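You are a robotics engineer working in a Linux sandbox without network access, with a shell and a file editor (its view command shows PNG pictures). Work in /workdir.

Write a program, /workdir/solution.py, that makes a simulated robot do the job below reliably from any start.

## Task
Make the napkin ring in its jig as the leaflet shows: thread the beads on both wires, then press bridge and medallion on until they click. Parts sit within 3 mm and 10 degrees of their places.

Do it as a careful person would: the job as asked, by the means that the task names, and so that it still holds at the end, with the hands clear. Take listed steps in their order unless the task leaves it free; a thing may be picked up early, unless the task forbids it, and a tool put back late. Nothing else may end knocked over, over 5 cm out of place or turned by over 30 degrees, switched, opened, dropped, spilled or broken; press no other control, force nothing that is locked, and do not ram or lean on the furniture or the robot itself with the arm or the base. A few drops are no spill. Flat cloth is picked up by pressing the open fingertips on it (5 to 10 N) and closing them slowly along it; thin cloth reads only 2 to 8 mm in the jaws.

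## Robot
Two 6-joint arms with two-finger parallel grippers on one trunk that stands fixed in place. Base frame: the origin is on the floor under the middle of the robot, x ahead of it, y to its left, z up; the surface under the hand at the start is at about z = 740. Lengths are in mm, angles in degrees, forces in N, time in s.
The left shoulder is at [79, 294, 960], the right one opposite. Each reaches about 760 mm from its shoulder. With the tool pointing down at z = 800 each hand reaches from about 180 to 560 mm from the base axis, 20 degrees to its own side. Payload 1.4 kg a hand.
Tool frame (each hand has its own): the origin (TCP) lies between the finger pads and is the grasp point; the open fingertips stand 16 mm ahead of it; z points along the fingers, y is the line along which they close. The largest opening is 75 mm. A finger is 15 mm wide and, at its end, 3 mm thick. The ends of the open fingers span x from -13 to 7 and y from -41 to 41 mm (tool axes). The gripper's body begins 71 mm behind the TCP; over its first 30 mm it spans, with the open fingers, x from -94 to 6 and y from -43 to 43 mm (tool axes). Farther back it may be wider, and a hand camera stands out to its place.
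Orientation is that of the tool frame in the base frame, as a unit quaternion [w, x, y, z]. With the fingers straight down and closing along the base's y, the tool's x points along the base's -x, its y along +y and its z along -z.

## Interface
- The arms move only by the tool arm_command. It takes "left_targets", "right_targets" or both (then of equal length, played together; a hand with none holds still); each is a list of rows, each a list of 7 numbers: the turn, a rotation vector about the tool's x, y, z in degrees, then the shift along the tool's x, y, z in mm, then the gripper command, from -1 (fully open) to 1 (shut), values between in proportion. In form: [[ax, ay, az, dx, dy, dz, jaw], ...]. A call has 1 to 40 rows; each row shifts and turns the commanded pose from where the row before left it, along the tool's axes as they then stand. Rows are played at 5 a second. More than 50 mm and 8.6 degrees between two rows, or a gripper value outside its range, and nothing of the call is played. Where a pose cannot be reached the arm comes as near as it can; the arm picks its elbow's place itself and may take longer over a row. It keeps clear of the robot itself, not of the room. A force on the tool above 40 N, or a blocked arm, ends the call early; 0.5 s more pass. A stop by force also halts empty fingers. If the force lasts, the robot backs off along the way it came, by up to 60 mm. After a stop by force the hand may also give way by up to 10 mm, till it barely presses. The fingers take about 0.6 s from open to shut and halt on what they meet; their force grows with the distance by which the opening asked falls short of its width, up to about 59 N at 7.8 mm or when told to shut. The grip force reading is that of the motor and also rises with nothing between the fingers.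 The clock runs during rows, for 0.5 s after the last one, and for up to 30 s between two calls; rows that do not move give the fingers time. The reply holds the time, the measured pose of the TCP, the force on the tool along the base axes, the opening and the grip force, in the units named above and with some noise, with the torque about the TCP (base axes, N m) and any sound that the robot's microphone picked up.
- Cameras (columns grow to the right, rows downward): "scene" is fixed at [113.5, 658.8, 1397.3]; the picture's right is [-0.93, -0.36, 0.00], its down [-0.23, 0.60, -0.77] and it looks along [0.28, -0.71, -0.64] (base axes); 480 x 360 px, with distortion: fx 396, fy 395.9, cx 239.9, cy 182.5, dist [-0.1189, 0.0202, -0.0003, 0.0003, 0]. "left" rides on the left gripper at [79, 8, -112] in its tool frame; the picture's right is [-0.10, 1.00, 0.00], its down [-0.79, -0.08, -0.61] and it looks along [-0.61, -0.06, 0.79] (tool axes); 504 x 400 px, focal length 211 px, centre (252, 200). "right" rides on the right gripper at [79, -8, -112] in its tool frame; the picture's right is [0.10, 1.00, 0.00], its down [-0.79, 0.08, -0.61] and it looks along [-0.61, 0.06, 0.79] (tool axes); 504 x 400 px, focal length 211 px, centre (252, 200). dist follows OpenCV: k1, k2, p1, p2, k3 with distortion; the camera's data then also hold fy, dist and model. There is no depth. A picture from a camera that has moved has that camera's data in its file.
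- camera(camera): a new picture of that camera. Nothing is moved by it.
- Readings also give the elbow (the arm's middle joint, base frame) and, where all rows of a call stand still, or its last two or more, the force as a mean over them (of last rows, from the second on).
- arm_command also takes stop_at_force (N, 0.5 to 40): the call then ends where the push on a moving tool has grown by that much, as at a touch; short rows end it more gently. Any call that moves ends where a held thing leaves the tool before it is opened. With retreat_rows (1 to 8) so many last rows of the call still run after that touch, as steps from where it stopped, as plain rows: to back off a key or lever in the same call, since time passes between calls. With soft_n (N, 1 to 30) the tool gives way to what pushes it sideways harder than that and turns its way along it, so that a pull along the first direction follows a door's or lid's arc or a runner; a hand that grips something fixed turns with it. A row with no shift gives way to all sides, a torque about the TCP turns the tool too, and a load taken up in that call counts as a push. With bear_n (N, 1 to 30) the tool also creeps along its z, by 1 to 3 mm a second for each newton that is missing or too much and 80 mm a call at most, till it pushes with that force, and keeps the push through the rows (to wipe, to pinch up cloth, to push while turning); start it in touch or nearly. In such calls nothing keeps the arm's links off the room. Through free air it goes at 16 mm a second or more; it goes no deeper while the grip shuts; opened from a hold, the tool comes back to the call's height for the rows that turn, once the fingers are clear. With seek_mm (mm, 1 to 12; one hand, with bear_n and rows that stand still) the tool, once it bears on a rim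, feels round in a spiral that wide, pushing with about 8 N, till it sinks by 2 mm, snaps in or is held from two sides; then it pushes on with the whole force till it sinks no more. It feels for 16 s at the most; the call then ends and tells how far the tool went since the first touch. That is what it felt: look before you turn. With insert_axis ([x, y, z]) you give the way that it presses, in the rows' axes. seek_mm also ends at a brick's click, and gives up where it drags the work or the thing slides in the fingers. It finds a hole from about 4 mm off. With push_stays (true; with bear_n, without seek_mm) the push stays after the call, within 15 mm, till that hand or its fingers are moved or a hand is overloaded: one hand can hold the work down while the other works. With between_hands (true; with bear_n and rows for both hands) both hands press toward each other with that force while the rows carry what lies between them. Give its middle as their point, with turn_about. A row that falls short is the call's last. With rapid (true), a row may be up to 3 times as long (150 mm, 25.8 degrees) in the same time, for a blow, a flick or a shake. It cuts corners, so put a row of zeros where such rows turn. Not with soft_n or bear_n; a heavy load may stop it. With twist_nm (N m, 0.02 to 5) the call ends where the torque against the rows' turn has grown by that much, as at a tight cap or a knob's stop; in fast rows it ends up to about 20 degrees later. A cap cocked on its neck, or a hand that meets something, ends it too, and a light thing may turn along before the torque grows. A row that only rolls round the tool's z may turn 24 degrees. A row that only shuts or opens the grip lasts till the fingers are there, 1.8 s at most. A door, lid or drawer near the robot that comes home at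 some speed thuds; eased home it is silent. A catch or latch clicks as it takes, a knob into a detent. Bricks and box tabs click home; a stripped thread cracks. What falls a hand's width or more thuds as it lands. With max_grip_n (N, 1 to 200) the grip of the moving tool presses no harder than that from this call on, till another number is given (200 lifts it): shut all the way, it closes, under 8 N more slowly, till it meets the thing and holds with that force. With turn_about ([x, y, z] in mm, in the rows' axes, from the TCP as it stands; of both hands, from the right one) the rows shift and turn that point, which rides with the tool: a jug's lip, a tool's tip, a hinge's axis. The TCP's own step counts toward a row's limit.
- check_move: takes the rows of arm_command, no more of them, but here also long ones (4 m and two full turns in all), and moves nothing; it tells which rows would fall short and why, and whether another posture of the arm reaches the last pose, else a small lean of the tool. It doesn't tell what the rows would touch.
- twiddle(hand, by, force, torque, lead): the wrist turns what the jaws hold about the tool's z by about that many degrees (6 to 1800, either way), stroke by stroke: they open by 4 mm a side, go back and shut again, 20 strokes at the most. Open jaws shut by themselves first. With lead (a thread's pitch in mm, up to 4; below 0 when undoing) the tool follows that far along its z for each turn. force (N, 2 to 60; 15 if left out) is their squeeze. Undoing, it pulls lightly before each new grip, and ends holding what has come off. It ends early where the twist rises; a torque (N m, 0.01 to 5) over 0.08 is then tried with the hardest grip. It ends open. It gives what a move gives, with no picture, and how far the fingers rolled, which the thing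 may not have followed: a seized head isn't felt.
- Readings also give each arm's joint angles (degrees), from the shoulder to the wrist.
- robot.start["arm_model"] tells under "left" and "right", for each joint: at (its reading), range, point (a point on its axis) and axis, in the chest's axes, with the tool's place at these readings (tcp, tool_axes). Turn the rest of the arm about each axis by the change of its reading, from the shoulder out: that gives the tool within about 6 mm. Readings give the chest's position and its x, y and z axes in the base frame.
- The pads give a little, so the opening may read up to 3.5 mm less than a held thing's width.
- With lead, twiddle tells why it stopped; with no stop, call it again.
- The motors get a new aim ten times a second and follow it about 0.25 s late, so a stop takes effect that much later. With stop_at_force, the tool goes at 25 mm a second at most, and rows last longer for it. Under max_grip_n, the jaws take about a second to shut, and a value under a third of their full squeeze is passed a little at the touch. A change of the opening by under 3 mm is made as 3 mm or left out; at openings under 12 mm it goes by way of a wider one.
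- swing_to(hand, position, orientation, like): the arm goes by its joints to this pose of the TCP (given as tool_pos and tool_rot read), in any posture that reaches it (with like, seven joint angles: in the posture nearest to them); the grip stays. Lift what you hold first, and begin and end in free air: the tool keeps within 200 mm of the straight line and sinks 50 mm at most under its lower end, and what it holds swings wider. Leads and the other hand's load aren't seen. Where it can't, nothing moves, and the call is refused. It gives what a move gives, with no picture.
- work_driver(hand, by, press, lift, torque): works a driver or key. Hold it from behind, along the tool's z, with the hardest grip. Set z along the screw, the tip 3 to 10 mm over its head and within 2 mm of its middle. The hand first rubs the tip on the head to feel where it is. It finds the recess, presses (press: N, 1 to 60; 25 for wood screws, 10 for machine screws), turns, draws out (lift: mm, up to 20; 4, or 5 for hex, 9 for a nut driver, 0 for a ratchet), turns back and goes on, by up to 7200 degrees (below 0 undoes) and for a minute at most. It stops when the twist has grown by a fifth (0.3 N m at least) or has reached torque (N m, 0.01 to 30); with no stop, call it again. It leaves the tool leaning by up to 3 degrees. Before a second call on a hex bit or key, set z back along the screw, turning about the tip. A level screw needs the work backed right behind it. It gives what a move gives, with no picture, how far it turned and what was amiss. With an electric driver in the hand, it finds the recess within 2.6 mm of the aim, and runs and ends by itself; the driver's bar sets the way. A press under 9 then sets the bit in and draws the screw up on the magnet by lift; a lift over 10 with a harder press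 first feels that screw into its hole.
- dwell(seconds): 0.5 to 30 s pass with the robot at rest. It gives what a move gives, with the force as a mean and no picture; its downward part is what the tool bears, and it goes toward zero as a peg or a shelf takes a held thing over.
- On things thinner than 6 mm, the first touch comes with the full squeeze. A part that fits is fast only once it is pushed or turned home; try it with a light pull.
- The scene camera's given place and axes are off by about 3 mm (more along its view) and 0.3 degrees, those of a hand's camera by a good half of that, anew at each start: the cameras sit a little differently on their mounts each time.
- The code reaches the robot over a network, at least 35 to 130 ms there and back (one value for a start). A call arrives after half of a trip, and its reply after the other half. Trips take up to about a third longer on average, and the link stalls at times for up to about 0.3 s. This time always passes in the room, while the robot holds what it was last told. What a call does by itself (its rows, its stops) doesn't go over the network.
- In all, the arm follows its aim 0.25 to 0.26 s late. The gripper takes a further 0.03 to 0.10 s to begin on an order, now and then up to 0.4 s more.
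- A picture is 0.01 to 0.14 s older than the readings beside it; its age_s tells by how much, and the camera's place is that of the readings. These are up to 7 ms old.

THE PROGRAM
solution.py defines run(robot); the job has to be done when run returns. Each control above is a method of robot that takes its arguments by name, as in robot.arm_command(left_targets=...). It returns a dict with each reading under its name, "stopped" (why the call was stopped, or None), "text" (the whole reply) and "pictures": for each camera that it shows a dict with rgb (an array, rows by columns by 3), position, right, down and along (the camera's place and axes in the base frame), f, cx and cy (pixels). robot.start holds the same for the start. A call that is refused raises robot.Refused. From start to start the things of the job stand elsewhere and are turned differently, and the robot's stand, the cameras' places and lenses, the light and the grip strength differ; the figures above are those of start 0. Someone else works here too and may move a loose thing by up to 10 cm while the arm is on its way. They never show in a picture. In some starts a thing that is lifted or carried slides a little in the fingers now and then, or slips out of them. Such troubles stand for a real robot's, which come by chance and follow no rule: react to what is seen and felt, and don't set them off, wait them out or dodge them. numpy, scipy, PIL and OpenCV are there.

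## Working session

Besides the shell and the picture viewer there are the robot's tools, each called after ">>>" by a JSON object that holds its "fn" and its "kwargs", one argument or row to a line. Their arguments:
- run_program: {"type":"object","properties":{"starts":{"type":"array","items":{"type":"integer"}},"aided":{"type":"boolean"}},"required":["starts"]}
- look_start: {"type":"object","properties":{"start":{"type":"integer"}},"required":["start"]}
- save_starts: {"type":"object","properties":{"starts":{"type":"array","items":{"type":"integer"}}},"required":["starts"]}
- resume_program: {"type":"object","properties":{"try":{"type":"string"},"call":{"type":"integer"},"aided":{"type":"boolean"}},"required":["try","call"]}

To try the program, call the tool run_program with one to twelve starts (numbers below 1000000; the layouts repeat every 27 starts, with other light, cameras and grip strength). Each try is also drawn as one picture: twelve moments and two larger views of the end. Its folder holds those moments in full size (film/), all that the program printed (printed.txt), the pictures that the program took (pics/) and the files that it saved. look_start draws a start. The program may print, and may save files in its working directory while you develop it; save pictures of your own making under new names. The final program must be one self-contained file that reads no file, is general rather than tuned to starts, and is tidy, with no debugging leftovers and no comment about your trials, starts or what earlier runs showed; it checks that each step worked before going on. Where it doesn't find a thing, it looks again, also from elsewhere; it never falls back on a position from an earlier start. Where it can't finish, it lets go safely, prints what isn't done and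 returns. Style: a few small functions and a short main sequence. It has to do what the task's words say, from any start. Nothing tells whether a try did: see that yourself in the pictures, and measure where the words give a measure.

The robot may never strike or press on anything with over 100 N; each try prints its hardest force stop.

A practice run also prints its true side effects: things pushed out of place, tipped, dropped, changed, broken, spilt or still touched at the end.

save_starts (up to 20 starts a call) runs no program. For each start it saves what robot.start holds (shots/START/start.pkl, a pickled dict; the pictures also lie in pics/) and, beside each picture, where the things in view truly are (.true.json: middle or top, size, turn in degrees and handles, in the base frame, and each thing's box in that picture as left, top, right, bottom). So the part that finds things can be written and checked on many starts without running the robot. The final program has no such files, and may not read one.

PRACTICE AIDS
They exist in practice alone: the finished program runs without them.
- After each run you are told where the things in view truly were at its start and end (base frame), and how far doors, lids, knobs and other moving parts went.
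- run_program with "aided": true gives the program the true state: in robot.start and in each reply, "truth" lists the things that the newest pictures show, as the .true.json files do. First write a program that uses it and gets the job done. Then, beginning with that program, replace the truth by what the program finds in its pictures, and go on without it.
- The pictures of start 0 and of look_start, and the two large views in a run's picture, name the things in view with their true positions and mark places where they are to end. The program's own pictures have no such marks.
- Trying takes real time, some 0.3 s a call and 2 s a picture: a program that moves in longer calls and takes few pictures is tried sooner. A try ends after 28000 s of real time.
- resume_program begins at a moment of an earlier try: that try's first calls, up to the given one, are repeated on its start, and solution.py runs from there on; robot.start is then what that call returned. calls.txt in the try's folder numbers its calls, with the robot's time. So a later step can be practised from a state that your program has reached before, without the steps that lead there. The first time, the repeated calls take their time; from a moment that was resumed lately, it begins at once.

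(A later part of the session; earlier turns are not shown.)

>>> {"fn": "run_program", "kwargs": {
  "starts": [5415,5416,5417,5418,5419,5420,5421,5422,5424,5425]
}}

```text
start 5415: the program ran to its end; ended at 609 s after 481 calls; force stops 0; side effects: none; picture: runs/031_start5415/film.png
truly, at the start (base frame, mm): white bead middle [303.0, 32.0, 747.0], turned -20.0 degrees; white bead middle [463.0, -104.0, 757.0], turned -173.0 degrees; blue bead middle [528.0, 164.0, 757.0], turned 25.0 degrees; blue bead middle [423.0, 90.0, 747.0], turned -140.0 degrees; white bead middle [523.0, 54.0, 747.0], turned 167.0 degrees; white bead middle [572.0, 110.0, 747.0], turned 77.0 degrees; gold bead middle [600.0, 21.0, 745.0], turned 150.0 degrees; gold bead middle [452.0, -140.0, 755.0], turned 115.0 degrees; brass bridge middle [303.0, 174.0, 746.0], turned -162.0 degrees; jar medallion middle [368.0, 18.0, 746.0], turned -97.0 degrees; green bead middle [427.0, 176.0, 757.0], turned 180.0 degrees; green bead middle [523.0, 224.0, 757.0], turned 180.0 degrees; brass ring frame middle [475.0, 50.0, 785.0], turned -90.0 degrees; drip pan middle [548.0, -400.0, 758.0], turned 180.0 degrees; drip pan middle [548.0, -485.0, 758.0], turned 180.0 degrees; drip pan middle [548.0, -315.0, 758.0], turned 180.0 degrees
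truly, at the end (base frame, mm): white bead middle [475.0, 79.0, 793.0], turned -11.0 degrees; white bead middle [475.0, 19.0, 793.0], turned -163.0 degrees; blue bead middle [476.0, 79.0, 779.0], turned 59.0 degrees; blue bead middle [475.0, 20.0, 779.0], turned -171.0 degrees; white bead middle [475.0, 79.0, 765.0], turned 135.0 degrees; white bead middle [475.0, 20.0, 765.0], turned 58.0 degrees; gold bead middle [476.0, 80.0, 805.0], turned -173.0 degrees; gold bead middle [476.0, 20.0, 805.0], turned 135.0 degrees; brass bridge middle [475.0, 50.0, 820.0], turned 90.0 degrees; jar medallion middle [475.0, 50.0, 828.0], turned -90.0 degrees; green bead middle [427.0, 176.0, 757.0], turned 180.0 degrees; green bead middle [523.0, 224.0, 757.0], turned 180.0 degrees; drip pan middle [548.0, -315.0, 758.0], turned 180.0 degrees; drip pan middle [548.0, -400.0, 758.0], turned 180.0 degrees; small roof middle [570.0, 403.0, 762.0], turned -95.0 degrees; drip pan middle [548.0, -485.0, 758.0], turned 180.0 degrees
The napkin ring is finished.

start 5416: the program ran to its end; ended at 671 s after 539 calls; force stops 0; side effects: none; picture: runs/031_start5416/film.png
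truly, at the start (base frame, mm): white bead middle [591.0, 35.0, 747.0], turned -62.0 degrees; white bead middle [344.0, 140.0, 747.0], turned -31.0 degrees; blue bead middle [451.0, 90.0, 747.0], turned 107.0 degrees; blue bead middle [489.0, 237.0, 757.0], turned -104.0 degrees; white bead middle [473.0, -35.0, 747.0], turned 135.0 degrees; white bead middle [606.0, 95.0, 747.0], turned 153.0 degrees; gold bead middle [426.0, 45.0, 745.0], turned -62.0 degrees; gold bead middle [440.0, 3.0, 745.0], turned -55.0 degrees; brass bridge middle [521.0, -129.0, 756.0], turned -25.0 degrees; jar medallion middle [383.0, -130.0, 746.0], turned -103.0 degrees; green bead middle [477.0, 176.0, 757.0], turned 180.0 degrees; brass ring frame middle [525.0, 50.0, 785.0], turned -90.0 degrees; green bead middle [573.0, 224.0, 757.0], turned 180.0 degrees
truly, at the end (base frame, mm): white bead middle [525.0, 79.0, 765.0], turned -74.0 degrees; white bead middle [525.0, 19.0, 793.0], turned -29.0 degrees; blue bead middle [525.0, 19.0, 779.0], turned 115.0 degrees; blue bead middle [525.0, 79.0, 779.0], turned -122.0 degrees; white bead middle [526.0, 79.0, 793.0], turned -153.0 degrees; white bead middle [525.0, 19.0, 765.0], turned 128.0 degrees; gold bead middle [526.0, 79.0, 805.0], turned -41.0 degrees; gold bead middle [525.0, 20.0, 805.0], turned -54.0 degrees; brass bridge middle [525.0, 50.0, 820.0], turned 90.0 degrees; jar medallion middle [525.0, 50.0, 828.0], turned -90.0 degrees; green bead middle [477.0, 176.0, 757.0], turned 180.0 degrees; green bead middle [573.0, 224.0, 757.0], turned 180.0 degrees; drip pan middle [598.0, -315.0, 758.0], turned 180.0 degrees; drip pan middle [598.0, -400.0, 758.0], turned 180.0 degrees; small roof middle [620.0, 403.0,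 762.0], turned -95.0 degrees; drip pan middle [598.0, -485.0, 758.0], turned 180.0 degrees
The napkin ring is finished.

start 5417: the program ran to its end; ended at 631 s after 482 calls; force stops 0; side effects: none; picture: runs/031_start5417/film.png
truly, at the start (base frame, mm): white bead middle [321.0, 19.0, 747.0], turned -150.0 degrees; white bead middle [609.0, 142.0, 747.0], turned -66.0 degrees; blue bead middle [390.0, 33.0, 747.0], turned -96.0 degrees; blue bead middle [456.0, -53.0, 757.0], turned 132.0 degrees; white bead middle [531.0, 236.0, 757.0], turned -16.0 degrees; white bead middle [580.0, 39.0, 747.0], turned -108.0 degrees; gold bead middle [383.0, 104.0, 745.0], turned -17.0 degrees; gold bead middle [339.0, 132.0, 745.0], turned -138.0 degrees; brass bridge middle [357.0, -73.0, 746.0], turned 102.0 degrees; jar medallion middle [543.0, 125.0, 746.0], turned -128.0 degrees; green bead middle [427.0, 226.0, 757.0], turned 180.0 degrees; green bead middle [523.0, 274.0, 757.0], turned 180.0 degrees; brass ring frame middle [475.0, 100.0, 785.0], turned -90.0 degrees; small roof middle [570.0, 453.0, 762.0], turned -95.0 degrees; drip pan middle [548.0, -265.0, 758.0], turned 180.0 degrees; leaflet middle [767.0, 162.0, 873.0], turned -98.0 degrees
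truly, at the end (base frame, mm): white bead middle [475.0, 129.0, 793.0], turned -123.0 degrees; white bead middle [475.0, 70.0, 765.0], turned -86.0 degrees; blue bead middle [474.0, 130.0, 779.0], turned -80.0 degrees; blue bead middle [475.0, 70.0, 779.0], turned 143.0 degrees; white bead middle [475.0, 69.0, 793.0], turned -109.0 degrees; white bead middle [475.0, 130.0, 765.0], turned -128.0 degrees; gold bead middle [474.0, 129.0, 805.0], turned -7.0 degrees; gold bead middle [474.0, 70.0, 805.0], turned -139.0 degrees; brass bridge middle [475.0, 100.0, 820.0], turned 90.0 degrees; jar medallion middle [475.0, 100.0, 828.0], turned -89.0 degrees; green bead middle [523.0, 274.0, 757.0], turned 180.0 degrees; drip pan middle [548.0, -350.0, 758.0], turned 180.0 degrees; drip pan middle [548.0, -265.0, 758.0], turned 180.0 degrees; drip pan middle [548.0, -435.0, 758.0], turned 180.0 degrees; brass ring frame middle [475.0, 100.0, 785.0], turned -90.0 degrees; small roof middle [570.0, 453.0, 762.0], turned -95.0 degrees
The napkin ring is finished.

start 5418: the program ran to its end; ended at 525 s after 427 calls; force stops 0; side effects: none; picture: runs/031_start5418/film.png
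truly, at the start (base frame, mm): white bead middle [484.0, -193.0, 757.0], turned 113.0 degrees; white bead middle [554.0, -29.0, 747.0], turned 24.0 degrees; blue bead middle [366.0, -104.0, 747.0], turned 70.0 degrees; blue bead middle [282.0, 11.0, 747.0], turned 63.0 degrees; white bead middle [629.0, -23.0, 747.0], turned -125.0 degrees; white bead middle [550.0, 20.0, 747.0], turned 112.0 degrees; gold bead middle [284.0, -113.0, 745.0], turned -14.0 degrees; gold bead middle [584.0, 19.0, 745.0], turned -91.0 degrees; brass bridge middle [325.0, 68.0, 746.0], turned 88.0 degrees; jar medallion middle [360.0, -23.0, 746.0], turned 37.0 degrees; brass ring frame middle [475.0, -50.0, 785.0], turned -90.0 degrees; green bead middle [427.0, 76.0, 757.0], turned 180.0 degrees; large roof middle [590.0, 475.0, 767.0], turned -86.0 degrees; small roof middle [570.0, 303.0, 762.0], turned -95.0 degrees; green bead middle [523.0, 124.0, 757.0], turned 180.0 degrees; drip pan middle [548.0, -415.0, 758.0], turned 180.0 degrees
truly, at the end (base frame, mm): white bead middle [475.0, -79.0, 793.0], turned 121.0 degrees; white bead middle [475.0, -20.0, 765.0], turned 41.0 degrees; blue bead middle [475.0, -20.0, 779.0], turned 67.0 degrees; blue bead middle [475.0, -79.0, 779.0], turned 34.0 degrees; white bead middle [475.0, -20.0, 793.0], turned -120.0 degrees; white bead middle [475.0, -79.0, 765.0], turned 108.0 degrees; gold bead middle [475.0, -80.0, 805.0], turned -25.0 degrees; gold bead middle [475.0, -20.0, 805.0], turned -114.0 degrees; brass bridge middle [475.0, -50.0, 820.0], turned 90.0 degrees; jar medallion middle [475.0, -50.0, 828.0], turned -91.0 degrees; drip pan middle [548.0, -415.0, 758.0], turned 180.0 degrees; small roof middle [570.0, 303.0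, 762.0], turned -95.0 degrees; green bead middle [427.0, 76.0, 757.0], turned 180.0 degrees; drip pan middle [548.0, -500.0, 758.0], turned 180.0 degrees; green bead middle [523.0, 124.0, 757.0], turned 180.0 degrees; large roof middle [590.0, 475.0, 767.0], turned -86.0 degrees
The napkin ring is finished.

start 5419: the program ran to its end; ended at 648 s after 497 calls; force stops 0; side effects: none; picture: runs/031_start5419/film.png
truly, at the start (base frame, mm): white bead middle [386.0, -73.0, 747.0], turned -8.0 degrees; white bead middle [339.0, -21.0, 747.0], turned 122.0 degrees; blue bead middle [335.0, 92.0, 747.0], turned -156.0 degrees; blue bead middle [482.0, -103.0, 757.0], turned -87.0 degrees; white bead middle [358.0, 28.0, 747.0], turned 117.0 degrees; white bead middle [403.0, 24.0, 747.0], turned -73.0 degrees; gold bead middle [412.0, 118.0, 745.0], turned 5.0 degrees; gold bead middle [441.0, 58.0, 745.0], turned 63.0 degrees; brass bridge middle [643.0, -86.0, 746.0], turned 53.0 degrees; jar medallion middle [655.0, 76.0, 746.0], turned 59.0 degrees; green bead middle [477.0, 176.0, 757.0], turned 180.0 degrees; brass ring frame middle [525.0, 50.0, 785.0], turned -90.0 degrees; green bead middle [573.0, 224.0, 757.0], turned 180.0 degrees; drip pan middle [598.0, -315.0, 758.0], turned 180.0 degrees
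truly, at the end (base frame, mm): white bead middle [525.0, 20.0, 765.0], turned -8.0 degrees; white bead middle [525.0, 20.0, 793.0], turned 156.0 degrees; blue bead middle [525.0, 20.0, 779.0], turned -151.0 degrees; blue bead middle [525.0, 79.0, 779.0], turned -128.0 degrees; white bead middle [526.0, 79.0, 793.0], turned 127.0 degrees; white bead middle [525.0, 79.0, 765.0], turned -62.0 degrees; gold bead middle [526.0, 19.0, 805.0], turned 5.0 degrees; gold bead middle [525.0, 79.0, 805.0], turned 74.0 degrees; brass bridge middle [525.0, 50.0, 820.0], turned 90.0 degrees; jar medallion middle [525.0, 50.0, 828.0], turned -90.0 degrees; green bead middle [477.0, 176.0, 757.0], turned 180.0 degrees; green bead middle [573.0, 224.0, 757.0], turned 180.0 degrees; drip pan middle [598.0, -315.0, 758.0], turned 180.0 degrees; drip pan middle [598.0, -400.0, 758.0], turned 180.0 degrees; small roof middle [620.0, 403.0, 762.0], turned -95.0 degrees; drip pan middle [598.0, -485.0, 758.0], turned 180.0 degrees
The napkin ring is finished.

start 5420: the program ran to its end; ended at 578 s after 465 calls; force stops 0; side effects: none; picture: runs/031_start5420/film.png
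truly, at the start (base frame, mm): white bead middle [317.0, -74.0, 747.0], turned 79.0 degrees; white bead middle [405.0, 13.0, 747.0], turned -78.0 degrees; blue bead middle [583.0, 143.0, 757.0], turned 82.0 degrees; blue bead middle [286.0, 101.0, 747.0], turned 71.0 degrees; white bead middle [553.0, -25.0, 747.0], turned -39.0 degrees; white bead middle [304.0, 160.0, 747.0], turned -56.0 degrees; gold bead middle [370.0, -66.0, 745.0], turned -102.0 degrees; gold bead middle [527.0, 133.0, 755.0], turned 34.0 degrees; brass bridge middle [481.0, -117.0, 756.0], turned 51.0 degrees; jar medallion middle [318.0, 31.0, 746.0], turned 143.0 degrees; green bead middle [427.0, 126.0, 757.0], turned 180.0 degrees; brass ring frame middle [475.0, 0.0, 785.0], turned -90.0 degrees; green bead middle [523.0, 174.0, 757.0], turned 180.0 degrees; small roof middle [570.0, 353.0, 762.0], turned -95.0 degrees; drip pan middle [548.0, -365.0, 758.0], turned 180.0 degrees
truly, at the end (base frame, mm): white bead middle [475.0, 29.0, 793.0], turned 64.0 degrees; white bead middle [475.0, -30.0, 765.0], turned -77.0 degrees; blue bead middle [474.0, 30.0, 779.0], turned 39.0 degrees; blue bead middle [474.0, -29.0, 779.0], turned 84.0 degrees; white bead middle [474.0, 30.0, 765.0], turned -16.0 degrees; white bead middle [475.0, -29.0, 793.0], turned -61.0 degrees; gold bead middle [474.0, -30.0, 805.0], turned -114.0 degrees; gold bead middle [475.0, 30.0, 805.0], turned -49.0 degrees; brass bridge middle [475.0, 0.0, 820.0], turned 90.0 degrees; jar medallion middle [475.0, 0.0, 828.0], turned -90.0 degrees; green bead middle [427.0, 126.0, 757.0], turned 180.0 degrees; drip pan middle [548.0, -365.0, 758.0], turned 180.0 degrees; green bead middle [523.0, 174.0, 757.0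], turned 180.0 degrees; small roof middle [570.0, 353.0, 762.0], turned -95.0 degrees; drip pan middle [548.0, -450.0, 758.0], turned 180.0 degrees; drip pan middle [548.0, -535.0, 758.0], turned 180.0 degrees
The napkin ring is finished.

start 5421: the program ran to its end; ended at 602 s after 483 calls; force stops 0; side effects: none; picture: runs/031_start5421/film.png
truly, at the start (base frame, mm): white bead middle [323.0, 148.0, 747.0], turned 147.0 degrees; white bead middle [618.0, 155.0, 747.0], turned -76.0 degrees; blue bead middle [321.0, -141.0, 747.0], turned 61.0 degrees; blue bead middle [435.0, 60.0, 747.0], turned -40.0 degrees; white bead middle [349.0, -53.0, 747.0], turned -117.0 degrees; white bead middle [389.0, 18.0, 747.0], turned -108.0 degrees; gold bead middle [536.0, 53.0, 745.0], turned 130.0 degrees; gold bead middle [556.0, -151.0, 755.0], turned -168.0 degrees; brass bridge middle [554.0, -63.0, 746.0], turned 162.0 degrees; jar medallion middle [322.0, 79.0, 746.0], turned -151.0 degrees; brass ring frame middle [475.0, 0.0, 785.0], turned -90.0 degrees; green bead middle [427.0, 126.0, 757.0], turned 180.0 degrees; drip pan middle [548.0, -365.0, 758.0], turned 180.0 degrees; small roof middle [570.0, 353.0, 762.0], turned -95.0 degrees; large roof middle [590.0, 525.0, 767.0], turned -86.0 degrees; green bead middle [523.0, 174.0, 757.0], turned 180.0 degrees
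truly, at the end (base frame, mm): white bead middle [475.0, 30.0, 793.0], turned 143.0 degrees; white bead middle [475.0, -29.0, 793.0], turned -107.0 degrees; blue bead middle [475.0, -29.0, 779.0], turned 65.0 degrees; blue bead middle [475.0, 30.0, 779.0], turned -53.0 degrees; white bead middle [475.0, -29.0, 765.0], turned -127.0 degrees; white bead middle [475.0, 29.0, 765.0], turned -96.0 degrees; gold bead middle [475.0, -30.0, 805.0], turned 89.0 degrees; gold bead middle [475.0, 30.0, 805.0], turned -147.0 degrees; brass bridge middle [475.0, 0.0, 820.0], turned 90.0 degrees; jar medallion middle [475.0, 0.0, 828.0], turned -90.0 degrees; green bead middle [427.0, 126.0, 757.0], turned 180.0 degrees; drip pan middle [548.0, -365.0, 758.0], turned 180.0 degrees; green bead middle [523.0, 174.0, 757.0], turned 180.0 degrees; drip pan middle [548.0, -450.0, 758.0], turned 180.0 degrees; drip pan middle [548.0, -535.0, 758.0], turned 180.0 degrees; candle cup middle [632.0, -365.0, 770.0], turned 180.0 degrees
The napkin ring is finished.

start 5422: the program ran to its end; ended at 715 s after 564 calls; force stops 0; side effects: none; picture: runs/031_start5422/film.png
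truly, at the start (base frame, mm): white bead middle [595.0, -104.0, 747.0], turned -94.0 degrees; white bead middle [565.0, -180.0, 747.0], turned 151.0 degrees; blue bead middle [539.0, -82.0, 747.0], turned 147.0 degrees; blue bead middle [378.0, -208.0, 747.0], turned 105.0 degrees; white bead middle [470.0, 82.0, 757.0], turned 119.0 degrees; white bead middle [400.0, -68.0, 747.0], turned 92.0 degrees; gold bead middle [481.0, 45.0, 755.0], turned -178.0 degrees; gold bead middle [415.0, -155.0, 745.0], turned 46.0 degrees; brass bridge middle [283.0, -45.0, 746.0], turned -128.0 degrees; jar medallion middle [332.0, -136.0, 746.0], turned 116.0 degrees; green bead middle [427.0, 26.0, 757.0], turned 180.0 degrees; green bead middle [523.0, 74.0, 757.0], turned 180.0 degrees; brass ring frame middle [475.0, -100.0, 785.0], turned -90.0 degrees; small roof middle [570.0, 253.0, 762.0], turned -95.0 degrees
truly, at the end (base frame, mm): white bead middle [474.0, -71.0, 793.0], turned -91.0 degrees; white bead middle [475.0, -71.0, 765.0], turned 163.0 degrees; blue bead middle [475.0, -71.0, 779.0], turned 159.0 degrees; blue bead middle [476.0, -130.0, 779.0], turned 128.0 degrees; white bead middle [475.0, -130.0, 793.0], turned 129.0 degrees; white bead middle [475.0, -130.0, 765.0], turned 62.0 degrees; gold bead middle [474.0, -71.0, 805.0], turned -140.0 degrees; gold bead middle [475.0, -130.0, 805.0], turned 44.0 degrees; brass bridge middle [475.0, -100.0, 820.0], turned 90.0 degrees; jar medallion middle [475.0, -100.0, 828.0], turned -89.0 degrees; drip pan middle [548.0, -465.0, 758.0], turned 180.0 degrees; small roof middle [570.0, 253.0, 762.0], turned -95.0 degrees; brass ring frame middle [475.0, -100.0, 785.0], turned -90.0 degrees; large roof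 middle [590.0, 425.0, 767.0], turned -86.0 degrees; green bead middle [427.0, 26.0, 757.0], turned 180.0 degrees; drip pan middle [548.0, -550.0, 758.0], turned 180.0 degrees
The napkin ring is finished.

start 5424: the program ran to its end; ended at 614 s after 485 calls; force stops 0; side effects: none; picture: runs/031_start5424/film.png
truly, at the start (base frame, mm): white bead middle [540.0, -115.0, 747.0], turned 14.0 degrees; white bead middle [306.0, 46.0, 747.0], turned 94.0 degrees; blue bead middle [373.0, -96.0, 747.0], turned 111.0 degrees; blue bead middle [563.0, 77.0, 757.0], turned 133.0 degrees; white bead middle [322.0, -115.0, 747.0], turned 98.0 degrees; white bead middle [392.0, -58.0, 747.0], turned 10.0 degrees; gold bead middle [316.0, -169.0, 745.0], turned 32.0 degrees; gold bead middle [476.0, 56.0, 755.0], turned 43.0 degrees; brass bridge middle [332.0, -273.0, 746.0], turned -53.0 degrees; jar medallion middle [470.0, -252.0, 756.0], turned -3.0 degrees; green bead middle [427.0, 26.0, 757.0], turned 180.0 degrees; brass ring frame middle [475.0, -100.0, 785.0], turned -90.0 degrees; green bead middle [523.0, 74.0, 757.0], turned 180.0 degrees; drip pan middle [548.0, -465.0, 758.0], turned 180.0 degrees; small roof middle [570.0, 253.0, 762.0], turned -95.0 degrees; drip pan middle [548.0, -550.0, 758.0], turned 180.0 degrees
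truly, at the end (base frame, mm): white bead middle [475.0, -70.0, 765.0], turned 26.0 degrees; white bead middle [475.0, -130.0, 793.0], turned 48.0 degrees; blue bead middle [475.0, -70.0, 779.0], turned 95.0 degrees; blue bead middle [475.0, -129.0, 779.0], turned 86.0 degrees; white bead middle [475.0, -129.0, 765.0], turned 86.0 degrees; white bead middle [475.0, -70.0, 793.0], turned 8.0 degrees; gold bead middle [475.0, -130.0, 805.0], turned 22.0 degrees; gold bead middle [475.0, -70.0, 805.0], turned 61.0 degrees; brass bridge middle [475.0, -100.0, 820.0], turned 90.0 degrees; jar medallion middle [475.0, -100.0, 828.0], turned -90.0 degrees; drip pan middle [548.0, -465.0, 758.0], turned 180.0 degrees; brass ring frame middle [475.0, -100.0, 785.0], turned -90.0 degrees; small roof middle [570.0, 253.0, 762.0], turned -95.0 degrees; large roof middle [590.0, 425.0, 767.0], turned -86.0 degrees; green bead middle [427.0, 26.0, 757.0], turned 180.0 degrees; drip pan middle [548.0, -550.0, 758.0], turned 180.0 degrees
The napkin ring is finished.

start 5425: the program ran to its end; ended at 690 s after 543 calls; force stops 0; side effects: none; picture: runs/031_start5425/film.png
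truly, at the start (base frame, mm): white bead middle [570.0, -93.0, 757.0], turned -142.0 degrees; white bead middle [520.0, -68.0, 757.0], turned 124.0 degrees; blue bead middle [461.0, -12.0, 747.0], turned 26.0 degrees; blue bead middle [615.0, 81.0, 747.0], turned -5.0 degrees; white bead middle [398.0, -16.0, 747.0], turned -123.0 degrees; white bead middle [631.0, 38.0, 747.0], turned -22.0 degrees; gold bead middle [436.0, 129.0, 745.0], turned 43.0 degrees; gold bead middle [465.0, 46.0, 745.0], turned -10.0 degrees; brass bridge middle [378.0, 55.0, 746.0], turned 122.0 degrees; jar medallion middle [664.0, -128.0, 746.0], turned -85.0 degrees; green bead middle [477.0, 176.0, 757.0], turned 180.0 degrees; brass ring frame middle [525.0, 50.0, 785.0], turned -90.0 degrees; green bead middle [573.0, 224.0, 757.0], turned 180.0 degrees; drip pan middle [598.0, -315.0, 758.0], turned 180.0 degrees; drip pan middle [598.0, -400.0, 758.0], turned 180.0 degrees
truly, at the end (base frame, mm): white bead middle [526.0, 20.0, 793.0], turned -115.0 degrees; white bead middle [525.0, 80.0, 793.0], turned 97.0 degrees; blue bead middle [525.0, 20.0, 779.0], turned 35.0 degrees; blue bead middle [525.0, 80.0, 779.0], turned -7.0 degrees; white bead middle [526.0, 20.0, 765.0], turned -118.0 degrees; white bead middle [525.0, 80.0, 765.0], turned -9.0 degrees; gold bead middle [525.0, 80.0, 805.0], turned 82.0 degrees; gold bead middle [526.0, 20.0, 805.0], turned -17.0 degrees; brass bridge middle [525.0, 50.0, 820.0], turned 90.0 degrees; jar medallion middle [525.0, 50.0, 828.0], turned -89.0 degrees; green bead middle [477.0, 176.0, 757.0], turned 180.0 degrees; green bead middle [573.0, 224.0, 757.0], turned 180.0 degrees; drip pan middle [598.0, -315.0, 758.0],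 turned 180.0 degrees; drip pan middle [598.0, -400.0, 758.0], turned 180.0 degrees; small roof middle [620.0, 403.0, 762.0], turned -95.0 degrees; brass ring frame middle [525.0, 50.0, 785.0], turned -90.0 degrees
The napkin ring is finished.
```

```bash
cd /workdir && cmp solution.py dev/solution_029.py && echo same && python3 -m py_compile solution.py && echo compiles && wc -l solution.py
```

```text
same
compiles
1503 solution.py
```

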